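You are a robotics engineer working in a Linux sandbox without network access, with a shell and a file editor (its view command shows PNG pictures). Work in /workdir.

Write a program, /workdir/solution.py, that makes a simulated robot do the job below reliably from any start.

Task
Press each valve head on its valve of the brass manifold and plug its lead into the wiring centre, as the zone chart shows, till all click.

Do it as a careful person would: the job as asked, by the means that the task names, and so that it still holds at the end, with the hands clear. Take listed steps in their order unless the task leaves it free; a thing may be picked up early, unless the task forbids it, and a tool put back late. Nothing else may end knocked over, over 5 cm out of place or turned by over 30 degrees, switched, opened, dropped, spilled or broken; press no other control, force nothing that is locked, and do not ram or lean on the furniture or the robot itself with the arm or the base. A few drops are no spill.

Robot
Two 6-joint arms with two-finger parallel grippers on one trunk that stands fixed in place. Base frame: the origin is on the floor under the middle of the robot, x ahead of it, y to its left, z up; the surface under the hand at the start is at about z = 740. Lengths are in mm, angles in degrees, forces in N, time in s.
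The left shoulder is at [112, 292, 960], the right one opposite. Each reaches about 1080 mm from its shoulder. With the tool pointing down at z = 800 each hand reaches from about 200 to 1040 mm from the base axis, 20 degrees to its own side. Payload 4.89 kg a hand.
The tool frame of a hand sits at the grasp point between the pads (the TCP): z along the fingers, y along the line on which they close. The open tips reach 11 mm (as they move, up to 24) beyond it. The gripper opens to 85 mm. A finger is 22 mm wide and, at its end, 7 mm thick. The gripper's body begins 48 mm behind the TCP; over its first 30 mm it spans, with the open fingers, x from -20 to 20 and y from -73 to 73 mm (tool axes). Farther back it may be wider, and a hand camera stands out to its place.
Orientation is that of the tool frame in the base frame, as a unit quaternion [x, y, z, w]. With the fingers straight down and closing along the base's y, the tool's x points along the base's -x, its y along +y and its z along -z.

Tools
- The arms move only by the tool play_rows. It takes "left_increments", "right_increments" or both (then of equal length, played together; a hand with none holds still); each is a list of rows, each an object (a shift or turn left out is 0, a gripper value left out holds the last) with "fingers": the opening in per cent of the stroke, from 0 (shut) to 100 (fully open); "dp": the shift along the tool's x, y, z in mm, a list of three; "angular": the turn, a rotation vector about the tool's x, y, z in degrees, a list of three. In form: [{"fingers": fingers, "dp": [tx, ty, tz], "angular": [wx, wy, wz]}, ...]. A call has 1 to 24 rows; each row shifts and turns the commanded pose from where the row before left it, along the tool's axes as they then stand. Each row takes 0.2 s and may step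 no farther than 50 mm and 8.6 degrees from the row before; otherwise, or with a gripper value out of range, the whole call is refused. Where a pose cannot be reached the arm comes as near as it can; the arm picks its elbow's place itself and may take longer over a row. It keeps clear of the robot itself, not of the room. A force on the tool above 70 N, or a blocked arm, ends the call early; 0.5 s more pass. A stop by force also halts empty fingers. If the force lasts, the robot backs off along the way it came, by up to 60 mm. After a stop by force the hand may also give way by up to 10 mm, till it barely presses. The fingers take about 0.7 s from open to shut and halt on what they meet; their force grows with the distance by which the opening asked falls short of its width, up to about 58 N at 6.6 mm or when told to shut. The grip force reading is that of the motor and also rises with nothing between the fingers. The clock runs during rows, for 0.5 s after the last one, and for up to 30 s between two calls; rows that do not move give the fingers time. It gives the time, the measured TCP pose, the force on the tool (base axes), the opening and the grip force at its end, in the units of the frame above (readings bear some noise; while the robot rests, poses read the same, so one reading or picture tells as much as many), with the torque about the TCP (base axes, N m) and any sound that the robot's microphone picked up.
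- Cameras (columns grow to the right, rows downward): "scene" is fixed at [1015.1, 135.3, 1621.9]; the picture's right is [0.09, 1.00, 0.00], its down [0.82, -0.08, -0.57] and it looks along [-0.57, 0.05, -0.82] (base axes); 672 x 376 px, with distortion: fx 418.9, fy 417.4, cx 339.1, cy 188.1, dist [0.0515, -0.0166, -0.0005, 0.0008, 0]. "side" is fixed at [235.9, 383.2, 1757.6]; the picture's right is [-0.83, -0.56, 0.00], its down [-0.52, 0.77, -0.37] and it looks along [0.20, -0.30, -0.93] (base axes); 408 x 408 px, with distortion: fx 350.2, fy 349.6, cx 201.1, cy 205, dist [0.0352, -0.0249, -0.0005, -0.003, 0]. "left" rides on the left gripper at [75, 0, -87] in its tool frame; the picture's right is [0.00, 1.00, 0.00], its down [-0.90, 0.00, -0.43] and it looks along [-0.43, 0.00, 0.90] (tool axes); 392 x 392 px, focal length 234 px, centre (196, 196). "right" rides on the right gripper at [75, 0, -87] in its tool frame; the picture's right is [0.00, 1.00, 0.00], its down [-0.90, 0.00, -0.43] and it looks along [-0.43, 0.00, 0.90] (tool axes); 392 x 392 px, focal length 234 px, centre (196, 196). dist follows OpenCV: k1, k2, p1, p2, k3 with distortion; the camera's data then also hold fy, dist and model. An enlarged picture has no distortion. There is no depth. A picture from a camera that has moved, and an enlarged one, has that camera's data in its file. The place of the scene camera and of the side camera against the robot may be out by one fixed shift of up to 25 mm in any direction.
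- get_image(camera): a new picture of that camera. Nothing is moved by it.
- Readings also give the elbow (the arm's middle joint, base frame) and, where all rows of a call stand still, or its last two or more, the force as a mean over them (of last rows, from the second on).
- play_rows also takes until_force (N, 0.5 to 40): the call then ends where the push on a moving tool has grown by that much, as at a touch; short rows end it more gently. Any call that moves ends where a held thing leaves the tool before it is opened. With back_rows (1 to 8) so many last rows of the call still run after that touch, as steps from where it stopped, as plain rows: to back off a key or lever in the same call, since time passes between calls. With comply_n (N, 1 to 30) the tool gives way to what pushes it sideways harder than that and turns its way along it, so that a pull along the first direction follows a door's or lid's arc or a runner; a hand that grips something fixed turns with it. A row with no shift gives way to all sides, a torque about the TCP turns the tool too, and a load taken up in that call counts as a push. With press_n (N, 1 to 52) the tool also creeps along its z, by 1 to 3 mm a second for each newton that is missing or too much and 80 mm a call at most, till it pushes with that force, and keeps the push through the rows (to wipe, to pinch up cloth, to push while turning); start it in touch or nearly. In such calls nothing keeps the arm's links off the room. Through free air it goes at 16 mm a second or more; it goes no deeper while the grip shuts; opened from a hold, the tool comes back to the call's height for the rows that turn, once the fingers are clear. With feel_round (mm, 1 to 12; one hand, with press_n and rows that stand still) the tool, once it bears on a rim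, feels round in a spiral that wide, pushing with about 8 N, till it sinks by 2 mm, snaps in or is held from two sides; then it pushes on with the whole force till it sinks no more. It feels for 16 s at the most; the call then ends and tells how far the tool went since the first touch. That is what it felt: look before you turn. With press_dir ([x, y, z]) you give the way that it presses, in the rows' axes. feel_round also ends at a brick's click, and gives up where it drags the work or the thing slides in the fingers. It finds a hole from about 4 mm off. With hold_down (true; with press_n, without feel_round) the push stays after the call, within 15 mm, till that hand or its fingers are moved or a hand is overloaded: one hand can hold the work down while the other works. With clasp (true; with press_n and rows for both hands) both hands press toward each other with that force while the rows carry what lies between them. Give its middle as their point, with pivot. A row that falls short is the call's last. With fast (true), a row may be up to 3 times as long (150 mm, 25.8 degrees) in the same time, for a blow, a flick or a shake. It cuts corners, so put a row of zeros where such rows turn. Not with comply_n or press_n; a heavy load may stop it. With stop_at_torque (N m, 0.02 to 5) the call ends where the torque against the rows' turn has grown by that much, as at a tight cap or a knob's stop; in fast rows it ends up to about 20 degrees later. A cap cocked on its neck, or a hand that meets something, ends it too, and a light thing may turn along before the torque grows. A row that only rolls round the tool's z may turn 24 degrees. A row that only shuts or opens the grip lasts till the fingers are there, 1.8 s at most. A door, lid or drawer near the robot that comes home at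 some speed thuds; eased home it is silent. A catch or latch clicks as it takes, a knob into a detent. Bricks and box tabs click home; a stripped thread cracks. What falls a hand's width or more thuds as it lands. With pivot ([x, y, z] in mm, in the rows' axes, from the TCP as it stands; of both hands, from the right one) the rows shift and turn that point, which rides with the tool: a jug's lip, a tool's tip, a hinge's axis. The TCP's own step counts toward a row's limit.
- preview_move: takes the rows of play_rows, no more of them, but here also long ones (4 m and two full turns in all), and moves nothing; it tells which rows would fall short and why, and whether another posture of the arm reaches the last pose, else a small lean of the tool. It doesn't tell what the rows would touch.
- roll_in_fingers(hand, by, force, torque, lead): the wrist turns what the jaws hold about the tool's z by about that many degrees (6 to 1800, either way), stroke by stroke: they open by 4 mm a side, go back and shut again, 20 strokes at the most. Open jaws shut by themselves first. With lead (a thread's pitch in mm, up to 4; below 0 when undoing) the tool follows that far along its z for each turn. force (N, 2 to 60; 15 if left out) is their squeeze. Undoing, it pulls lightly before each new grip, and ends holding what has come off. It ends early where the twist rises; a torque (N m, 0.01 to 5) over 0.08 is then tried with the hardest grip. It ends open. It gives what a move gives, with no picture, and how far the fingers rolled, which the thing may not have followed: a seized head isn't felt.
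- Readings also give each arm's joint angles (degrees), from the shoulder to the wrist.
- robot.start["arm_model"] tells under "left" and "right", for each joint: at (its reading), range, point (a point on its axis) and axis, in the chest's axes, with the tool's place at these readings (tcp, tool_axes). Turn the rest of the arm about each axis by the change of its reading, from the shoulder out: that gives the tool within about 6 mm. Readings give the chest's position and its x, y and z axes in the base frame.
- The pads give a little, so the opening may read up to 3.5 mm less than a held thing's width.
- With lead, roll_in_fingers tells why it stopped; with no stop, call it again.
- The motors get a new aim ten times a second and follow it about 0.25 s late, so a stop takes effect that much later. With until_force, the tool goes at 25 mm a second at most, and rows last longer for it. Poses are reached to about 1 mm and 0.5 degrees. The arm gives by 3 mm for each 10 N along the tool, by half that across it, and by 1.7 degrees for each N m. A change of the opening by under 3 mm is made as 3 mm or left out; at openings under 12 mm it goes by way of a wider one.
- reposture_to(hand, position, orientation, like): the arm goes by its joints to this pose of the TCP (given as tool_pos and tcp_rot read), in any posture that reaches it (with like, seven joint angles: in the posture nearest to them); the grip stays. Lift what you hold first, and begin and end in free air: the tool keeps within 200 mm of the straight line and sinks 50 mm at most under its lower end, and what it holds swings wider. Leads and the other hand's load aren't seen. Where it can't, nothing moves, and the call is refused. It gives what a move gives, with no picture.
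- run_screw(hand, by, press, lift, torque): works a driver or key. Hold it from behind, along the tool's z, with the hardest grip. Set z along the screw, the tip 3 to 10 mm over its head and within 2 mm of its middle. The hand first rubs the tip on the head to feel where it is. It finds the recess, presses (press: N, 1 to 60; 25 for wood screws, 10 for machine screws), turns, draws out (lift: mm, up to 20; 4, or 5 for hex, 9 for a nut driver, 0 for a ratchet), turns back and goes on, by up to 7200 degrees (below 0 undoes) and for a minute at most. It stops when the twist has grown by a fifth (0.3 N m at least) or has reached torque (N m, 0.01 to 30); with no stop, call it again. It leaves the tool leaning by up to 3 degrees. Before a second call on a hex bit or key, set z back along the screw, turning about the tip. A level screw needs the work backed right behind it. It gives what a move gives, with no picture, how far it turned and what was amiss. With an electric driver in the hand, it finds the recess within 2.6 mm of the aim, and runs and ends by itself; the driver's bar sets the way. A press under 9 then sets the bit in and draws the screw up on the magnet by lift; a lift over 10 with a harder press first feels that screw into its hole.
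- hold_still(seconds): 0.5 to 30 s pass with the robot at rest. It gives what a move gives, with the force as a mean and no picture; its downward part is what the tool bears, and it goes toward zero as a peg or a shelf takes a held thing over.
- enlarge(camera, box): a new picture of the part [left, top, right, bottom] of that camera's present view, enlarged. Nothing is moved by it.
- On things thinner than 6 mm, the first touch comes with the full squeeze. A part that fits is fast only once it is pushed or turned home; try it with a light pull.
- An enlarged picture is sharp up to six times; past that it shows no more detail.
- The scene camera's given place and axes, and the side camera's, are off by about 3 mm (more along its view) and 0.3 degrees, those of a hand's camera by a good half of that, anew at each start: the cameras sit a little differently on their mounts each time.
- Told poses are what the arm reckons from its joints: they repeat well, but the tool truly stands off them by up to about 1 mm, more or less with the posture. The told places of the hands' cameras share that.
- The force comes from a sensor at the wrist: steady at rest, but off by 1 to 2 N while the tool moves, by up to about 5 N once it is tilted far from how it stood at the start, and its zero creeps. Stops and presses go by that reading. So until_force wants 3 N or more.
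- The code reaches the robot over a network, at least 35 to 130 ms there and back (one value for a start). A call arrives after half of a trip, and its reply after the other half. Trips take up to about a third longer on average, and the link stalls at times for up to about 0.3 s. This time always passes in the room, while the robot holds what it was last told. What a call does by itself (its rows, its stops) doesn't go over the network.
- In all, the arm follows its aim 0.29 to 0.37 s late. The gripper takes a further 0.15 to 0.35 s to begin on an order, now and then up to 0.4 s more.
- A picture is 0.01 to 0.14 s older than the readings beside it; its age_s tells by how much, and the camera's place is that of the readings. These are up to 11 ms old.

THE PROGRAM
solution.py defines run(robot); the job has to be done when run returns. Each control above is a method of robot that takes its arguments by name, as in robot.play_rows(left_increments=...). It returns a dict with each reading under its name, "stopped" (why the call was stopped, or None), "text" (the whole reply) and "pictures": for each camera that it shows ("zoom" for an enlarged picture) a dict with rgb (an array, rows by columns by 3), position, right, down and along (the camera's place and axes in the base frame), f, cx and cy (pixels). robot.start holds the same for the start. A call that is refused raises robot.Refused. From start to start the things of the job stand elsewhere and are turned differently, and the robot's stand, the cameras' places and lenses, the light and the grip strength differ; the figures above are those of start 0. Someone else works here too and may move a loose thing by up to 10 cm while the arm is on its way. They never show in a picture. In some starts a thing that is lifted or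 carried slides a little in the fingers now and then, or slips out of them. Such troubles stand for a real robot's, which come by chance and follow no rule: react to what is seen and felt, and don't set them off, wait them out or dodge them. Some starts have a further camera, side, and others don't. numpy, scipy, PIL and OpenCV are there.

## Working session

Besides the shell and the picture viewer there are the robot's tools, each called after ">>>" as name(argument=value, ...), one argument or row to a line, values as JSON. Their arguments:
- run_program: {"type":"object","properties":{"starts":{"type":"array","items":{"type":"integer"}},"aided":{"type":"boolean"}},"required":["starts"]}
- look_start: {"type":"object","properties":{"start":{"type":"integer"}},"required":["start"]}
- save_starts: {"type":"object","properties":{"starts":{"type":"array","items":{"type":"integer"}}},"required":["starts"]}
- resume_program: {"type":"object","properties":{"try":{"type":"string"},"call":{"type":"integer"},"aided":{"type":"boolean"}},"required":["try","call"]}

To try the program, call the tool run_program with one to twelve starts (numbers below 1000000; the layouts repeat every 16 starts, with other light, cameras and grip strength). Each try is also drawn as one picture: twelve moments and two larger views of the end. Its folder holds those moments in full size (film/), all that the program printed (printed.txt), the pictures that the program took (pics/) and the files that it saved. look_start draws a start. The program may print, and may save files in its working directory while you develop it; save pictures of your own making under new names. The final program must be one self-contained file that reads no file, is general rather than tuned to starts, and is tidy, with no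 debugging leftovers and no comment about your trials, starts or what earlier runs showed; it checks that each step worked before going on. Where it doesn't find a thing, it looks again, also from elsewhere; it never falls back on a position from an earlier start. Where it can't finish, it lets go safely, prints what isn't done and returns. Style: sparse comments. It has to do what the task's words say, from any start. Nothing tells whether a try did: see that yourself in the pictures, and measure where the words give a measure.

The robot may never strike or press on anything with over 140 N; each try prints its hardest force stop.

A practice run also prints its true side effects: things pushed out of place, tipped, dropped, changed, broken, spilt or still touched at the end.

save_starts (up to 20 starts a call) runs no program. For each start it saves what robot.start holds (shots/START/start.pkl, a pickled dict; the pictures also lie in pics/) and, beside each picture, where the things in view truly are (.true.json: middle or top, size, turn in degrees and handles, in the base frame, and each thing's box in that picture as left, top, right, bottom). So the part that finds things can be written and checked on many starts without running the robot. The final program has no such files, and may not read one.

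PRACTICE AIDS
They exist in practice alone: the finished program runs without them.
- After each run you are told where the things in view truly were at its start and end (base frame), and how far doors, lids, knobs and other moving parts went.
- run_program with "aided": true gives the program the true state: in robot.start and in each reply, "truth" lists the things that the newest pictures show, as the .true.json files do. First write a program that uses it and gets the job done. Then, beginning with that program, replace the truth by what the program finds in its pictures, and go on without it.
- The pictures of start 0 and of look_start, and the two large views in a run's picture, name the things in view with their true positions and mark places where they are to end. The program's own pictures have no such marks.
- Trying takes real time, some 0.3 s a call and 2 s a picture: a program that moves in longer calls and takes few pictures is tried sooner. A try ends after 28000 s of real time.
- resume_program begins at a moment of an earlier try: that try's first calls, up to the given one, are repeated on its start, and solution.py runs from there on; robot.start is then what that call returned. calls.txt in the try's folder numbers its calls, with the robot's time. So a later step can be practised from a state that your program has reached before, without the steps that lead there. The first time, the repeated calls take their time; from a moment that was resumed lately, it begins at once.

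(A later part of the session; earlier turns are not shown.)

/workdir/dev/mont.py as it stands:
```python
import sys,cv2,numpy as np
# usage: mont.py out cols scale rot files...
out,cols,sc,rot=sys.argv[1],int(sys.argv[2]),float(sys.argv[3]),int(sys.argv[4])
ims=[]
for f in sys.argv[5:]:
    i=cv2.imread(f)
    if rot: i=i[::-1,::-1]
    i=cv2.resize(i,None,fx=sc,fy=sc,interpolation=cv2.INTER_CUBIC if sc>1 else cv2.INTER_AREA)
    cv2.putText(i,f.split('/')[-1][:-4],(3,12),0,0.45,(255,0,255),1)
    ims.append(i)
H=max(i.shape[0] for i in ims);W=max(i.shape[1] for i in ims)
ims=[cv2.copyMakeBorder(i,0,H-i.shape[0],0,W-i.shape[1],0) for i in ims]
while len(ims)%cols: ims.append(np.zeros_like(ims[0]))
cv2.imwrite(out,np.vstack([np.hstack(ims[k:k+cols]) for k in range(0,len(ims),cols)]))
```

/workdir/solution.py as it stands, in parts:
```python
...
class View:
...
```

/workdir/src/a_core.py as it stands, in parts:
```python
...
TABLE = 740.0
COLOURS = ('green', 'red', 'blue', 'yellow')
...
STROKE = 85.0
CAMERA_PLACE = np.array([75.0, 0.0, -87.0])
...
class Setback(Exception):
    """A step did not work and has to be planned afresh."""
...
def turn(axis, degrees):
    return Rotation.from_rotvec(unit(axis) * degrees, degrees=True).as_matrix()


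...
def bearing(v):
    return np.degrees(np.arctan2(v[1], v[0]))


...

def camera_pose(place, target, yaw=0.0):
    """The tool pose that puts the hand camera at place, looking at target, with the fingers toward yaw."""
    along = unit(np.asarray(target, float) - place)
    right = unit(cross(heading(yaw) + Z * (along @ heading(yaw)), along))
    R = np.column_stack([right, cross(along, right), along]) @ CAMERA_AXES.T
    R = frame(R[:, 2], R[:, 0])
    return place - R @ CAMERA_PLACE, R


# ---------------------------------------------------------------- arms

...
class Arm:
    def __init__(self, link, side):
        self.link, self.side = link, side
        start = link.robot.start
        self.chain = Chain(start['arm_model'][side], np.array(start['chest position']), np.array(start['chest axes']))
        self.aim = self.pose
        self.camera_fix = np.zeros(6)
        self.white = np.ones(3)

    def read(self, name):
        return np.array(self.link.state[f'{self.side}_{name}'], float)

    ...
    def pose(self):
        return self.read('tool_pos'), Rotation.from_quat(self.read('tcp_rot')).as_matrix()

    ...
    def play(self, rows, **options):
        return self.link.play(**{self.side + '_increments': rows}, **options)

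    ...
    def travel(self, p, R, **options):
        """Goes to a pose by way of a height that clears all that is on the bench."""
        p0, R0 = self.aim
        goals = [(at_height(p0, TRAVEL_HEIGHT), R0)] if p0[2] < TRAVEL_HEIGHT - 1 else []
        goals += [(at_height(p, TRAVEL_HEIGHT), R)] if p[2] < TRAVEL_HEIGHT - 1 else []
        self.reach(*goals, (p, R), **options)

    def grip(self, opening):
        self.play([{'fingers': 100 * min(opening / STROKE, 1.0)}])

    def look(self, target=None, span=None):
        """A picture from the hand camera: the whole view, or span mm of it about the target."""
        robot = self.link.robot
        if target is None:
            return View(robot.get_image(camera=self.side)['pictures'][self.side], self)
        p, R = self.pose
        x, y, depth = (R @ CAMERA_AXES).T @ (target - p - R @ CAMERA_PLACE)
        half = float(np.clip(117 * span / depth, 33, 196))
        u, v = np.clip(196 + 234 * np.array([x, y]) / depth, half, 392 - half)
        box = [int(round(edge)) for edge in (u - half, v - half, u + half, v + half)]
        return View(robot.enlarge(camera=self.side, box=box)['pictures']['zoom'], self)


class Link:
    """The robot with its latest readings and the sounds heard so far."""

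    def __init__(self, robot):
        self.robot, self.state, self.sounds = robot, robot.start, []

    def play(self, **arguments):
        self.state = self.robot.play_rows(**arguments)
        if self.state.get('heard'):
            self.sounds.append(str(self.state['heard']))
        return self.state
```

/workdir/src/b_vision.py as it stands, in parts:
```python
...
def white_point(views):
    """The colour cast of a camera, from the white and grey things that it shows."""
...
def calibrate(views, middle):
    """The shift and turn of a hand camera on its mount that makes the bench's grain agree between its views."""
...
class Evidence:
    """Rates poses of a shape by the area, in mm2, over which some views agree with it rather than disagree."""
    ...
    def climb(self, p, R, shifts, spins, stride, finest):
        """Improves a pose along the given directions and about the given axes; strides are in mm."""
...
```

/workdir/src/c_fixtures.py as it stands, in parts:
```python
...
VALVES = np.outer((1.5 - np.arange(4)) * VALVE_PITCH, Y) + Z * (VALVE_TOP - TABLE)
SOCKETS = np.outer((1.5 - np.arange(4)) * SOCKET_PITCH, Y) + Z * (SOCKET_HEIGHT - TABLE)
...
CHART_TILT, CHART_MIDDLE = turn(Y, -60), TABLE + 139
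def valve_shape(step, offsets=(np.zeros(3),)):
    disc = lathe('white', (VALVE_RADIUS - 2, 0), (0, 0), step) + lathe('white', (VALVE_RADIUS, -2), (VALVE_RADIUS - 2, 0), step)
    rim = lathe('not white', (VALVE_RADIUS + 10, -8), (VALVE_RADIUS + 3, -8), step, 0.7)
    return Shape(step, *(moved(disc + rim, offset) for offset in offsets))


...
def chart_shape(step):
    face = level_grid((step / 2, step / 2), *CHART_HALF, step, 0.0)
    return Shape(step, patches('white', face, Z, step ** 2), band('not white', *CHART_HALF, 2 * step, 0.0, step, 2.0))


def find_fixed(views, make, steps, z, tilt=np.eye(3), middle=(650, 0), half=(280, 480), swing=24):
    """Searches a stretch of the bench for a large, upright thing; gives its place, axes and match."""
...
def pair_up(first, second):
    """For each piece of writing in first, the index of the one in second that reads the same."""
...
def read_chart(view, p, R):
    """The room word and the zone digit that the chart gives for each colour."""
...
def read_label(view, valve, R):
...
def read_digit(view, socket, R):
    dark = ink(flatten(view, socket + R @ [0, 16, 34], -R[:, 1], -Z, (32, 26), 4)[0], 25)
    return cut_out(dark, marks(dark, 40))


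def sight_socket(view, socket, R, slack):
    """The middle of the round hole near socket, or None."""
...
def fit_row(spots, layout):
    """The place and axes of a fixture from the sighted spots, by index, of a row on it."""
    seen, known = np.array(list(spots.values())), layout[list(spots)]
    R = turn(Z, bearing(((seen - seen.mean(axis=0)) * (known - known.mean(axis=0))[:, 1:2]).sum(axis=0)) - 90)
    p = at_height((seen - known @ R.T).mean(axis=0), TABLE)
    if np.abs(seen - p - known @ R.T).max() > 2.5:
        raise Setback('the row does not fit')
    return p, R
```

View /workdir/tmp/all_scene.png

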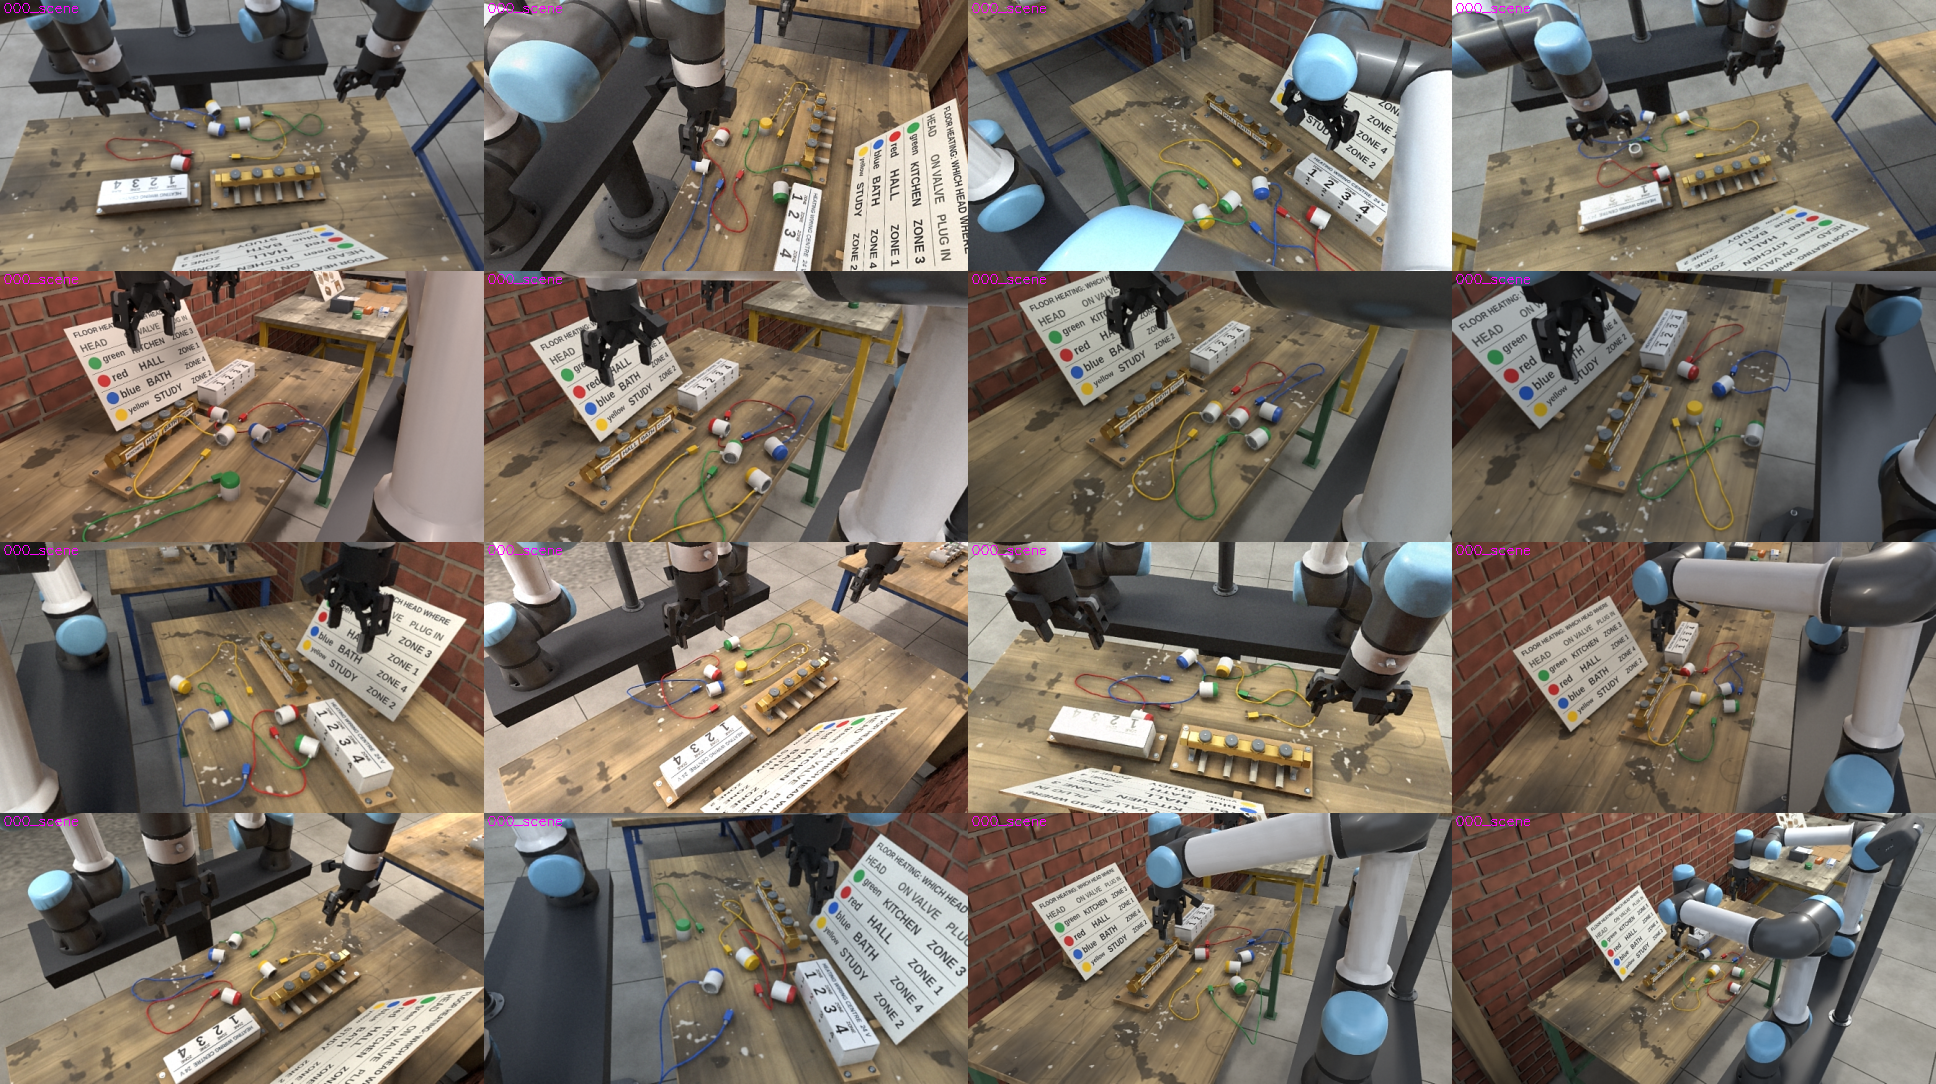

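```bash
cd /workdir; python3 dev/mont.py tmp/a.png 5 1.0 1 runs/007_start17/pics/0{03,06,08,11,14,16}_left.png $(ls runs/007_start17/pics/*_right.png | tail -5 | head -2) $(ls runs/007_start17/pics/*zoom.png | head -12); cat runs/007_start17/calls.txt | head -20
```

```text
1 2.9 s play_rows
2 4.5 s play_rows
3 4.6 s get_image
4 7.5 s play_rows
5 7.6 s get_image
6 9.5 s play_rows
7 9.6 s get_image
8 13.6 s play_rows
9 13.6 s get_image
10 18.9 s play_rows
11 19.0 s get_image
12 22.5 s play_rows
13 22.6 s get_image
14 22.7 s get_image
15 25.4 s play_rows
16 25.4 s enlarge
17 27.7 s play_rows
18 27.8 s enlarge
19 29.7 s play_rows
20 29.8 s enlarge
```

View /workdir/tmp/a.png

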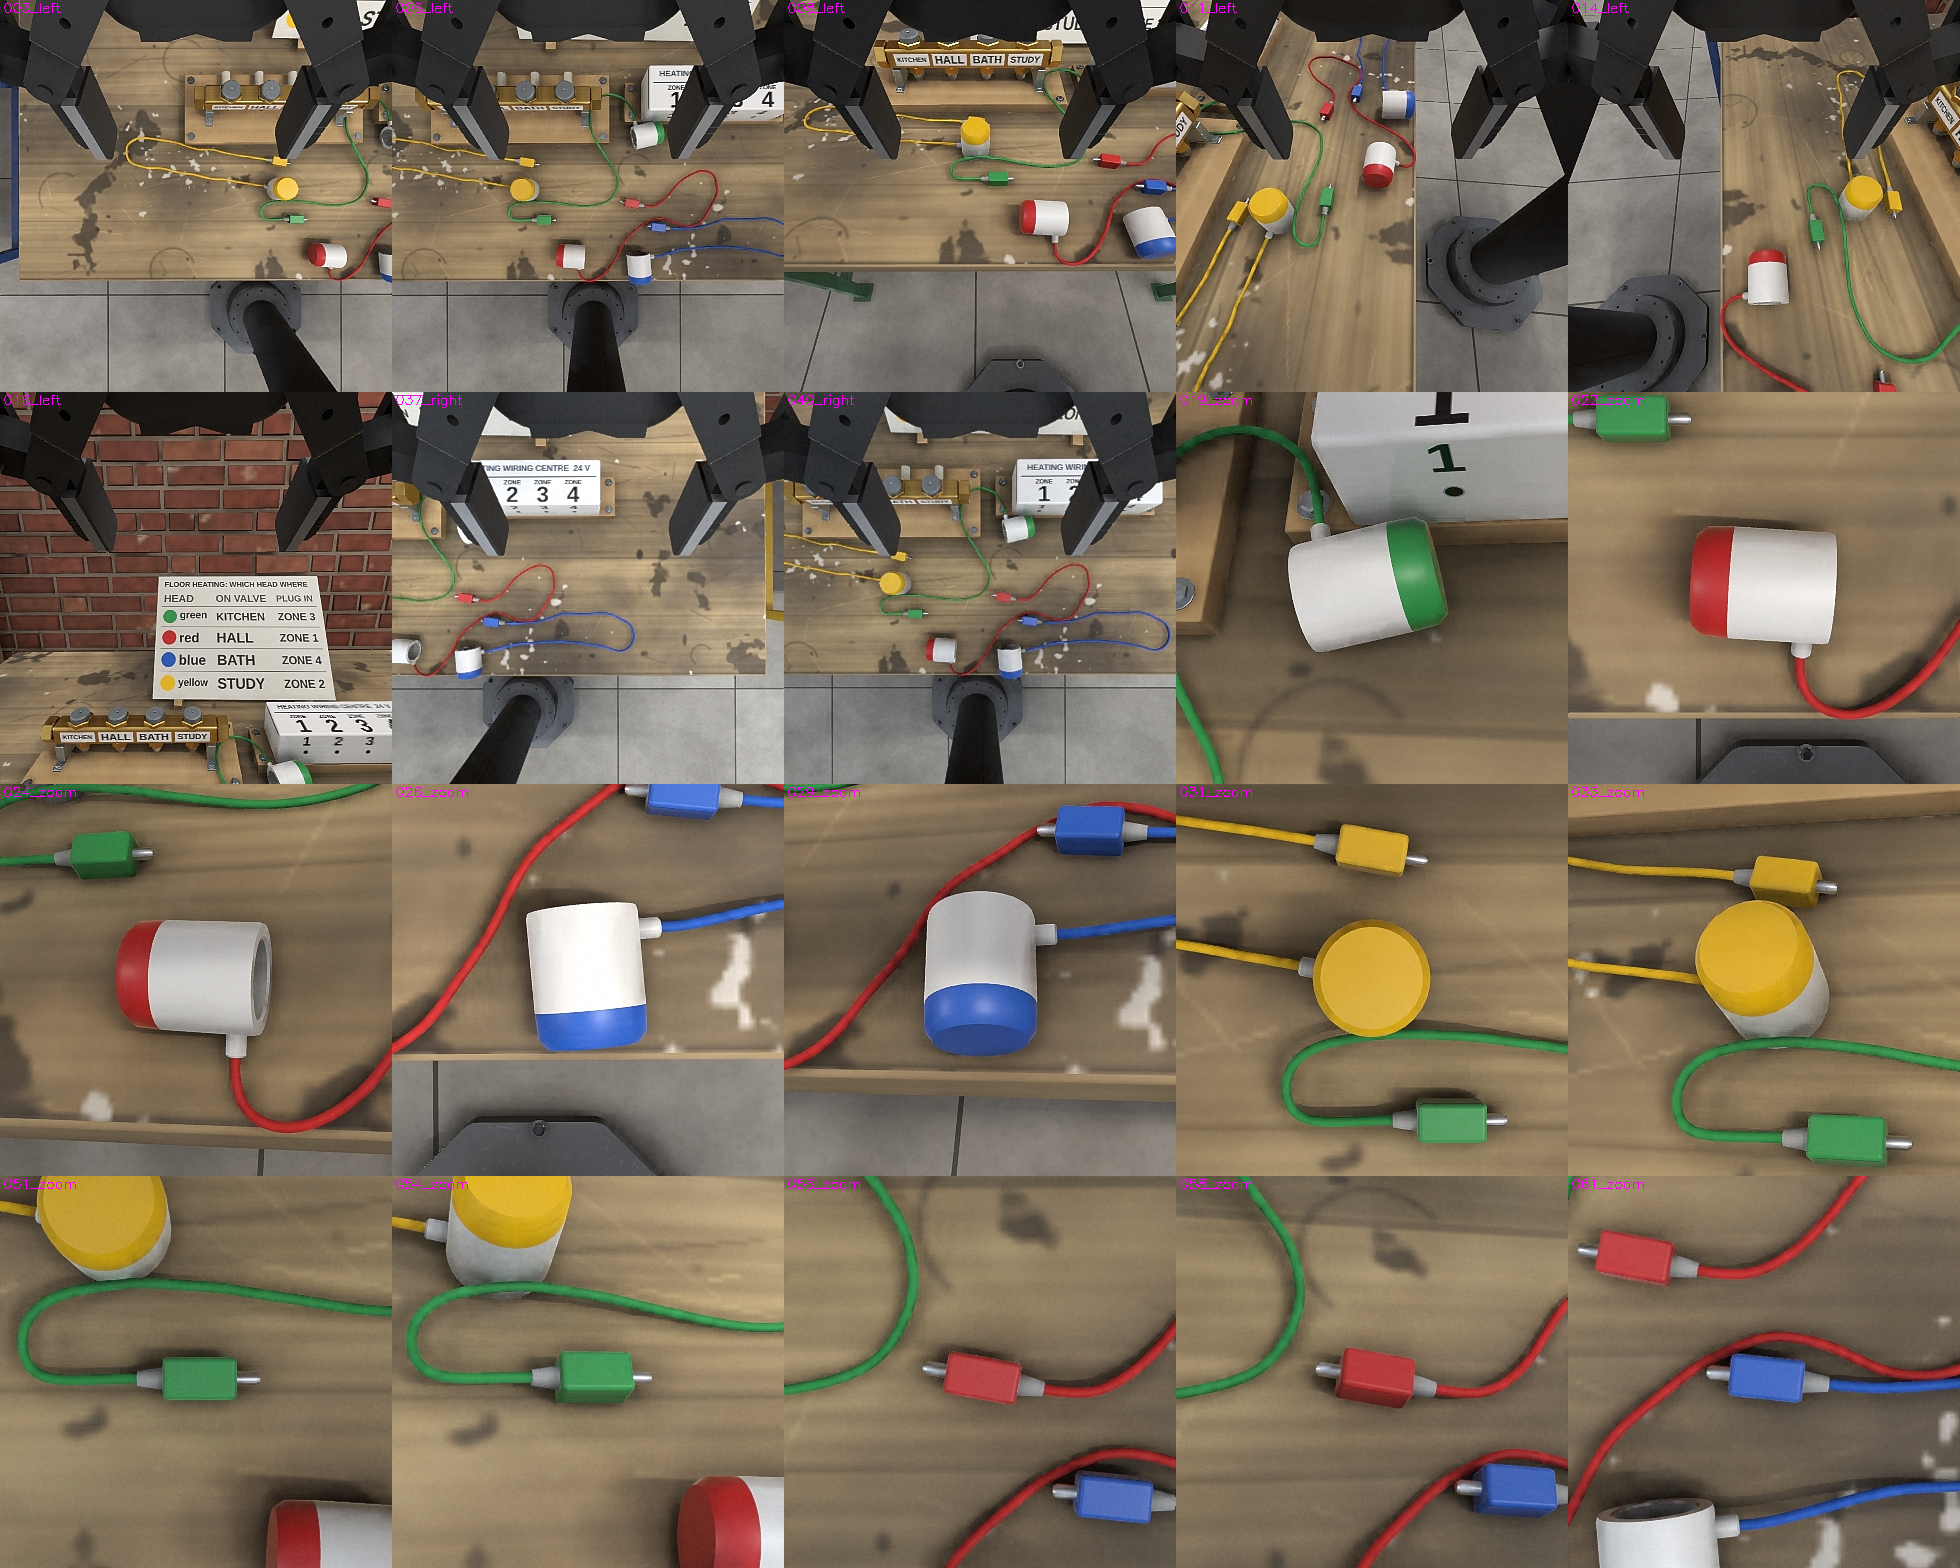

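```bash
cd /workdir; python3 - <<'E'
import re
s=open('src/a_core.py').read()
a=s.index('def camera_pose'); b=s.index('# ---------------------------------------------------------------- arms')
s=s[:a]+'''def tool_axes(yaw=0.0, lean=0.0):
    """Fingers down and leaning toward the heading yaw, with the camera behind them."""
    return turn(Z, yaw) @ turn(Y, -lean) @ np.diag([-1.0, 1.0, -1.0])


'''+s[b:]
s=s.replace('''        self.link, self.side = link, side
        start = link.robot.start
''','''        self.link, self.side = link, side
        self.rest = np.array([330.0, 620.0 if side == 'left' else -620.0, TABLE + 340])
        start = link.robot.start
''')
s=s.replace('''    def grip(self, opening):''','''    def park(self):
        if np.linalg.norm(self.pose[0] - self.rest) > 20:
            self.travel(self.rest, tool_axes())

    def grip(self, opening):''')
s=s.replace('''

class Link:
    """The robot with its latest readings and the sounds heard so far."""

    def __init__(self, robot):
        self.robot, self.state, self.sounds = robot, robot.start, []
''','''
    def peer(self, target, back, up, aside=0.0, yaw=0.0, lean=0.0, span=None):
        """Brings the camera to a place back from the target and above it, and looks."""
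        R = tool_axes(yaw, lean)
        self.travel(target + turn(Z, yaw) @ [-back, aside, up] - R @ CAMERA_PLACE, R, opening=STROKE)
        self.play([{}])
        return self.look(target, span)


class Link:
    """The robot with its arms, its latest readings and the sounds heard so far."""

    def __init__(self, robot):
        self.robot, self.state, self.sounds = robot, robot.start, []
        self.left, self.right = self.arms = Arm(self, 'left'), Arm(self, 'right')

    def use(self, arm):
        """One arm works at a time, with the other one parked."""
        (self.right if arm is self.left else self.left).park()
        return arm
''')
s=s.replace('''        if target is None:
            return View(''','''        if span is None:
            return View(''')
open('src/a_core.py','w').write(s)
E
cat >> src/c_fixtures.py <<'E'

def persist(step):
    """Repeats a step from other viewpoints till it works."""
    for offset in ((0, 0, 0), (40, 45, 30), (-30, -45, 10), (70, 0, 70)):
        try:
            return step(*offset)
        except Setback as setback:
            reason = setback
    raise reason


class Bench:
    """The fixed things on the bench, and the valve and the socket that belong to each colour."""

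    def __init__(self, link):
        self.link = link
        self.manifold, self.box, self.chart = persist(self.find_fixtures)
        self.tune(link.left, self.manifold[0])
        self.manifold = persist(self.measure_manifold)
        self.tune(link.right, self.box[0])
        self.box = persist(self.measure_box)
        self.valves, self.sockets = persist(self.read_assignment)

    def find_fixtures(self, back, aside, up):
        arm = self.link.use(self.link.left)
        views = [arm.peer(np.array([520.0, y, TABLE]), 2 * back, 480 + up, aside) for y in (450, 200, -50, -300)]
        arm.white = white_point(views)
        found = [find_fixed(views, lambda step: valve_shape(step, VALVES), (8, 3), TABLE),
                 find_fixed(views, box_shape, (16, 5), TABLE),
                 find_fixed(views, chart_shape, (24, 10), CHART_MIDDLE, CHART_TILT, (850, 0))]
        for (_, _, match), least, name in zip(found, (0.15, 0.4, 0.4), ('manifold', 'wiring centre', 'chart')):
            if match < least:
                raise Setback(f'the {name} is not to be seen')
        return [fit[:2] for fit in found]

    def tune(self, arm, fixture):
        self.link.use(arm)
        middle = fixture - X * 170
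        views = [arm.peer(middle, 120, 290, yaw=yaw) for yaw in (85, 0, -85)]
        if arm is self.link.right:
            arm.white = white_point(views + [arm.peer(fixture, 150, 400)])
        arm.camera_fix = calibrate(views, middle)

    def measure_manifold(self, back, aside, up):
        arm, (p, R), spots = self.link.use(self.link.left), self.manifold, {}
        for pair in ((0, 1), (2, 3)):
            middle = p + R @ VALVES[list(pair)].mean(axis=0)
            view = arm.peer(middle, 20 + back / 2, 200 + up, aside / 2, span=150)
            evidence = Evidence([view], valve_shape(1.5), near=middle)
            for k in pair:
                spot = evidence.climb(p + R @ VALVES[k], R, [X, Y], [], 2, 0.1)[0]
                if evidence.match(spot, R) > 0.55:
                    spots[k] = spot
        return fit_row(spots, VALVES)

    def measure_box(self, back, aside, up):
        arm, (p, R), spots = self.link.use(self.link.right), self.box, {}
        for pair in ((0, 1), (2, 3)):
            view = arm.peer(p + R @ SOCKETS[list(pair)].mean(axis=0), 170 + back, 170 + up, aside, lean=15, span=130)
            sighted = {k: sight_socket(view, p + R @ SOCKETS[k], R, 8) for k in pair}
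            spots.update({k: spot for k, spot in sighted.items() if spot is not None})
        return fit_row(spots, SOCKETS)

    def read_assignment(self, back, aside, up):
        arm, (p, R), digits = self.link.use(self.link.right), self.box, []
        sockets = p + SOCKETS @ R.T
        for pair in (sockets[:2], sockets[2:]):
            view = arm.peer(pair.mean(axis=0) + Z * 20, 190 + back, 130 + up, aside, lean=25, span=130)
            digits += [read_digit(view, socket, R) for socket in pair]

        arm, (p, R), labels = self.link.use(self.link.left), self.manifold, []
        valves = p + VALVES @ R.T
        for pair in (valves[:2], valves[2:]):
            view = arm.peer(pair.mean(axis=0) - Z * 35, 200 + back, 130 + up, aside, lean=25, span=150)
            labels += [read_label(view, valve, R) for valve in pair]

        p, R = self.chart
        view = arm.peer(p, 430 + back, 290 + up, aside, yaw=bearing(-R[:, 2]), lean=50, span=480)
        p, R, _ = Evidence([view], chart_shape(6), near=p).climb(p, R, [X, Y], [Z / 100], 4, 0.3)
        rooms, zones = zip(*read_chart(view, p, R).values())
        return (dict(zip(COLOURS, valves[list(pair_up(rooms, labels))])),
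                dict(zip(COLOURS, sockets[list(pair_up(zones, digits))])))
E
python3 - <<'E'
s=open('/workdir/src/c_fixtures.py').read()
s=s.replace('''    seen, known = np.array(list(spots.values())), layout[list(spots)]
''','''    if len(spots) < 3:
        raise Setback('too little of a row is to be seen')
    seen, known = np.array(list(spots.values())), layout[list(spots)]
''')
open('/workdir/src/c_fixtures.py','w').write(s)
E
cat > dev/hook.py <<'E'

# ---- dev hooks
import pickle, traceback, time
np.set_printoptions(precision=1, suppress=True, linewidth=200)
LOG = open('log.txt', 'w')
def log(*a): print(*a, file=LOG, flush=True)
ALL = []
_vi = View.__init__
def _init(s, picture, arm):
    _vi(s, picture, arm)
    import inspect
    s.n = len(ALL)
    ALL.append(dict(pic=picture, side=arm.side, pose=arm.pose, width=arm.width, fix=arm.camera_fix.copy(), white=arm.white.copy(),
                    tag='/'.join(f.function for f in inspect.stack(0)[2:7]), truth=TRUTH(arm.link.robot)))
View.__init__ = _init
def TRUTH(robot): return None
def spy(name, show=lambda a, r: r, owner=None):
    f = getattr(owner, name) if owner else globals()[name]
    def g(*a, **k):
        t = time.process_time()
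        try: r = f(*a, **k)
        except Setback as e:
            log(name, 'SETBACK', e); raise
        log(name, show(a, r), '(%.1fs)' % (time.process_time() - t)); return r
    if owner: setattr(owner, name, g)
    else: globals()[name] = g
E
cat > dev/e7.py <<'E'
spy('find_fixed', lambda a, r: (r[0], round(bearing(r[1][:, 1]) - 90, 1), round(r[2], 2)))
spy('fit_row', lambda a, r: (a[0], r[0], round(bearing(r[1][:, 0]), 2)))
spy('pair_up', lambda a, r: (r, (np.array(a[0]) @ np.array(a[1]).T * 10)))
spy('calibrate', lambda a, r: r.round(2).tolist())
for n in ('find_fixtures', 'measure_manifold', 'measure_box', 'read_assignment'): spy(n, lambda a, r: 'ok', Bench)
def run(robot):
    link = Link(robot)
    try:
        b = Bench(link)
        log(b.valves, b.sockets)
        arm = link.left
        mid = (b.manifold[0] + b.box[0]) / 2
        for y in (330, 110, -110, -330):
            arm.peer(np.array([b.manifold[0][0] - 190, mid[1] + y, TABLE]), 0, 460, lean=-10)
    except Exception:
        log(traceback.format_exc()); print('EXC')
    pickle.dump(ALL, open('views.pkl', 'wb'))
E
cat src/*.py dev/hook.py dev/e7.py > solution.py; python3 -c "import ast;ast.parse(open('solution.py').read())"
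```

```text
(no output)
```

>>> run_program(
  starts=[17,20,26,27],
)

```text
start 17: the program ran to its end; ended at 47 s after 37 calls; force stops 0; side effects: none; picture: runs/008_start17/film.png
truly, at the start (base frame, mm): green valve lead middle [612.0, 32.0, 753.0]; green valve head middle [674.0, -91.0, 761.0], turned -166.0 degrees; green zone plug middle [513.0, 106.0, 748.0], turned 180.0 degrees; red valve lead middle [511.0, -119.0, 744.0]; red valve head middle [446.0, 53.0, 761.0], turned 176.0 degrees; red zone plug middle [545.0, -64.0, 748.0], turned -11.0 degrees; blue valve lead middle [477.0, -260.0, 744.0]; blue valve head middle [425.0, -75.0, 761.0], turned -85.0 degrees; blue zone plug middle [499.0, -114.0, 748.0], turned -6.0 degrees; yellow valve lead middle [628.0, 304.0, 743.0]; yellow valve head middle [572.0, 138.0, 766.0], turned 170.0 degrees; yellow zone plug middle [624.0, 138.0, 748.0], turned 170.0 degrees; zone chart middle [926.0, -59.0, 876.0], turned -91.0 degrees
truly, at the end (base frame, mm): green valve lead middle [612.0, 32.0, 753.0]; green valve head middle [674.0, -91.0, 761.0], turned -166.0 degrees; green zone plug middle [513.0, 106.0, 748.0], turned 180.0 degrees; red valve lead middle [511.0, -119.0, 744.0]; red valve head middle [446.0, 53.0, 761.0], turned 176.0 degrees; red zone plug middle [545.0, -64.0, 748.0], turned -11.0 degrees; blue valve lead middle [477.0, -260.0, 744.0]; blue valve head middle [425.0, -75.0, 761.0], turned -85.0 degrees; blue zone plug middle [499.0, -114.0, 748.0], turned -6.0 degrees; yellow valve lead middle [628.0, 304.0, 743.0]; yellow valve head middle [572.0, 138.0, 766.0], turned 170.0 degrees; yellow zone plug middle [624.0, 138.0, 748.0], turned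 170.0 degrees
EXC

start 20: the program ran to its end; ended at 46 s after 38 calls; force stops 0; side effects: none; picture: runs/008_start20/film.png
truly, at the start (base frame, mm): green valve lead middle [495.0, 274.0, 743.0]; green valve head middle [380.0, 142.0, 766.0], turned 147.0 degrees; green zone plug middle [428.0, 122.0, 748.0], turned 147.0 degrees; red valve lead middle [449.0, -174.0, 744.0]; red valve head middle [573.0, -92.0, 761.0], turned 92.0 degrees; red zone plug middle [510.0, -134.0, 748.0], turned 0.0 degrees; blue valve lead middle [307.0, -97.0, 727.0]; blue valve head middle [422.0, -74.0, 761.0], turned -103.0 degrees; blue zone plug middle [389.0, -142.0, 748.0], turned -17.0 degrees; yellow valve lead middle [559.0, 130.0, 770.0]; yellow valve head middle [496.0, -21.0, 762.0], turned 4.0 degrees; yellow zone plug middle [505.0, 64.0, 748.0], turned -177.0 degrees; zone chart middle [809.0, -104.0, 876.0], turned -98.0 degrees
truly, at the end (base frame, mm): green valve lead middle [495.0, 274.0, 743.0]; green valve head middle [380.0, 142.0, 766.0], turned 147.0 degrees; green zone plug middle [428.0, 122.0, 748.0], turned 147.0 degrees; red valve lead middle [449.0, -174.0, 744.0]; red valve head middle [573.0, -92.0, 761.0], turned 92.0 degrees; red zone plug middle [510.0, -134.0, 748.0], turned 0.0 degrees; blue valve lead middle [307.0, -97.0, 727.0]; blue valve head middle [422.0, -74.0, 761.0], turned -103.0 degrees; blue zone plug middle [389.0, -142.0, 748.0], turned -17.0 degrees; yellow valve lead middle [559.0, 130.0, 770.0]; yellow valve head middle [496.0, -21.0, 762.0], turned 4.0 degrees; yellow zone plug middle [505.0, 64.0, 748.0], turned -177.0 degrees
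EXC

start 26: the program ran to its end; ended at 44 s after 37 calls; force stops 0; side effects: none; picture: runs/008_start26/film.png
truly, at the start (base frame, mm): green valve lead middle [266.0, 173.0, 744.0]; green valve head middle [339.0, 26.0, 761.0], turned 12.0 degrees; green zone plug middle [327.0, 126.0, 748.0], turned 169.0 degrees; red valve lead middle [383.0, -245.0, 744.0]; red valve head middle [472.0, -129.0, 761.0], turned 171.0 degrees; red zone plug middle [410.0, -84.0, 748.0], turned 0.0 degrees; blue valve lead middle [358.0, -125.0, 751.0]; blue valve head middle [237.0, -66.0, 761.0], turned 59.0 degrees; blue zone plug middle [317.0, -111.0, 748.0], turned -2.0 degrees; yellow valve lead middle [331.0, 212.0, 747.0]; yellow valve head middle [248.0, 56.0, 762.0], turned 173.0 degrees; yellow zone plug middle [394.0, 162.0, 748.0], turned -162.0 degrees; zone chart middle [691.0, 0.0, 876.0], turned -91.0 degrees
truly, at the end (base frame, mm): green valve lead middle [266.0, 173.0, 744.0]; green valve head middle [339.0, 26.0, 761.0], turned 12.0 degrees; green zone plug middle [327.0, 126.0, 748.0], turned 169.0 degrees; red valve lead middle [383.0, -245.0, 744.0]; red valve head middle [472.0, -129.0, 761.0], turned 171.0 degrees; red zone plug middle [410.0, -84.0, 748.0], turned 0.0 degrees; blue valve lead middle [358.0, -125.0, 751.0]; blue valve head middle [237.0, -66.0, 761.0], turned 59.0 degrees; blue zone plug middle [317.0, -111.0, 748.0], turned -2.0 degrees; yellow valve lead middle [331.0, 212.0, 747.0]; yellow valve head middle [248.0, 56.0, 762.0], turned 173.0 degrees; yellow zone plug middle [394.0, 162.0, 748.0], turned -162.0 degrees; zone chart middle [691.0, 0.0, 876.0], turned -91.0 degrees
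EXC

start 27: the program ran to its end; ended at 49 s after 37 calls; force stops 0; side effects: none; picture: runs/008_start27/film.png
truly, at the start (base frame, mm): green valve lead middle [455.0, 118.0, 745.0]; green valve head middle [373.0, 2.0, 761.0], turned 109.0 degrees; green zone plug middle [414.0, 79.0, 748.0], turned -169.0 degrees; red valve lead middle [484.0, -303.0, 746.0]; red valve head middle [573.0, -150.0, 761.0], turned 167.0 degrees; red zone plug middle [510.0, -184.0, 748.0], turned 0.0 degrees; blue valve lead middle [417.0, -237.0, 745.0]; blue valve head middle [407.0, -83.0, 762.0], turned -50.0 degrees; blue zone plug middle [357.0, -100.0, 748.0], turned -1.0 degrees; yellow valve lead middle [562.0, 83.0, 757.0]; yellow valve head middle [490.0, -6.0, 761.0], turned -94.0 degrees; yellow zone plug middle [502.0, 60.0, 748.0], turned 170.0 degrees; zone chart middle [854.0, 25.0, 876.0], turned -104.0 degrees
truly, at the end (base frame, mm): green valve lead middle [455.0, 118.0, 745.0]; green valve head middle [373.0, 2.0, 761.0], turned 109.0 degrees; green zone plug middle [414.0, 79.0, 748.0], turned -169.0 degrees; red valve lead middle [484.0, -303.0, 746.0]; red valve head middle [573.0, -150.0, 761.0], turned 167.0 degrees; red zone plug middle [510.0, -184.0, 748.0], turned 0.0 degrees; blue valve lead middle [417.0, -237.0, 745.0]; blue valve head middle [407.0, -83.0, 762.0], turned -50.0 degrees; blue zone plug middle [357.0, -100.0, 748.0], turned -1.0 degrees; yellow valve lead middle [562.0, 83.0, 757.0]; yellow valve head middle [490.0, -6.0, 761.0], turned -94.0 degrees; yellow zone plug middle [502.0, 60.0, 748.0], turned 170.0 degrees
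EXC
```

```bash
cd /workdir; cat runs/008_start17/log.txt; tail -n 8 runs/008_start2*/log.txt; python3 dev/mont.py tmp/a.png 5 1.0 1 $(ls runs/008_start20/pics/*.png | tail -n +5)
```

```text
find_fixtures SETBACK a pose is out of reach
find_fixtures SETBACK a pose is out of reach
find_fixtures SETBACK a pose is out of reach
find_fixtures SETBACK a pose is out of reach
Traceback (most recent call last):
  File "solution.py", line 824, in run
    b = Bench(link)
  File "solution.py", line 724, in __init__
    self.manifold, self.box, self.chart = persist(self.find_fixtures)
                                          ~~~~~~~^^^^^^^^^^^^^^^^^^^^
  File "solution.py", line 716, in persist
    raise reason
  File "solution.py", line 713, in persist
    return step(*offset)
  File "solution.py", line 810, in g
    try: r = f(*a, **k)
             ~^^^^^^^^^
  File "solution.py", line 733, in find_fixtures
    views = [arm.peer(np.array([520.0, y, TABLE]), 2 * back, 480 + up, aside) for y in (450, 200, -50, -300)]
             ~~~~~~~~^^^^^^^^^^^^^^^^^^^^^^^^^^^^^^^^^^^^^^^^^^^^^^^^^^^^^^^^
  File "solution.py", line 268, in peer
    self.travel(target + turn(Z, yaw) @ [-back, aside, up] - R @ CAMERA_PLACE, R, opening=STROKE)
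    ~~~~~~~~~~~^^^^^^^^^^^^^^^^^^^^^^^^^^^^^^^^^^^^^^^^^^^^^^^^^^^^^^^^^^^^^^^^^^^^^^^^^^^^^^^^^^
  File "solution.py", line 244, in travel
    self.reach(*goals, (p, R), **options)
    ~~~~~~~~~~^^^^^^^^^^^^^^^^^^^^^^^^^^^
  File "solution.py", line 228, in reach
    if self.move(*goals, **options):
       ~~~~~~~~~^^^^^^^^^^^^^^^^^^^
  File "solution.py", line 218, in move
    raise Setback('a pose is out of reach')
<run_path>.Setback: a pose is out of reach

==> runs/008_start20/log.txt <==
    ~~~~~~~~~~^^^^^^^^^^^^^^^^^^^^^^^^^^^
  File "solution.py", line 228, in reach
    if self.move(*goals, **options):
       ~~~~~~~~~^^^^^^^^^^^^^^^^^^^
  File "solution.py", line 218, in move
    raise Setback('a pose is out of reach')
<run_path>.Setback: a pose is out of reach


==> runs/008_start26/log.txt <==
    ~~~~~~~~~~^^^^^^^^^^^^^^^^^^^^^^^^^^^
  File "solution.py", line 228, in reach
    if self.move(*goals, **options):
       ~~~~~~~~~^^^^^^^^^^^^^^^^^^^
  File "solution.py", line 218, in move
    raise Setback('a pose is out of reach')
<run_path>.Setback: a pose is out of reach


==> runs/008_start27/log.txt <==
    ~~~~~~~~~~^^^^^^^^^^^^^^^^^^^^^^^^^^^
  File "solution.py", line 228, in reach
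    if self.move(*goals, **options):
       ~~~~~~~~~^^^^^^^^^^^^^^^^^^^
  File "solution.py", line 218, in move
    raise Setback('a pose is out of reach')
<run_path>.Setback: a pose is out of reach
```

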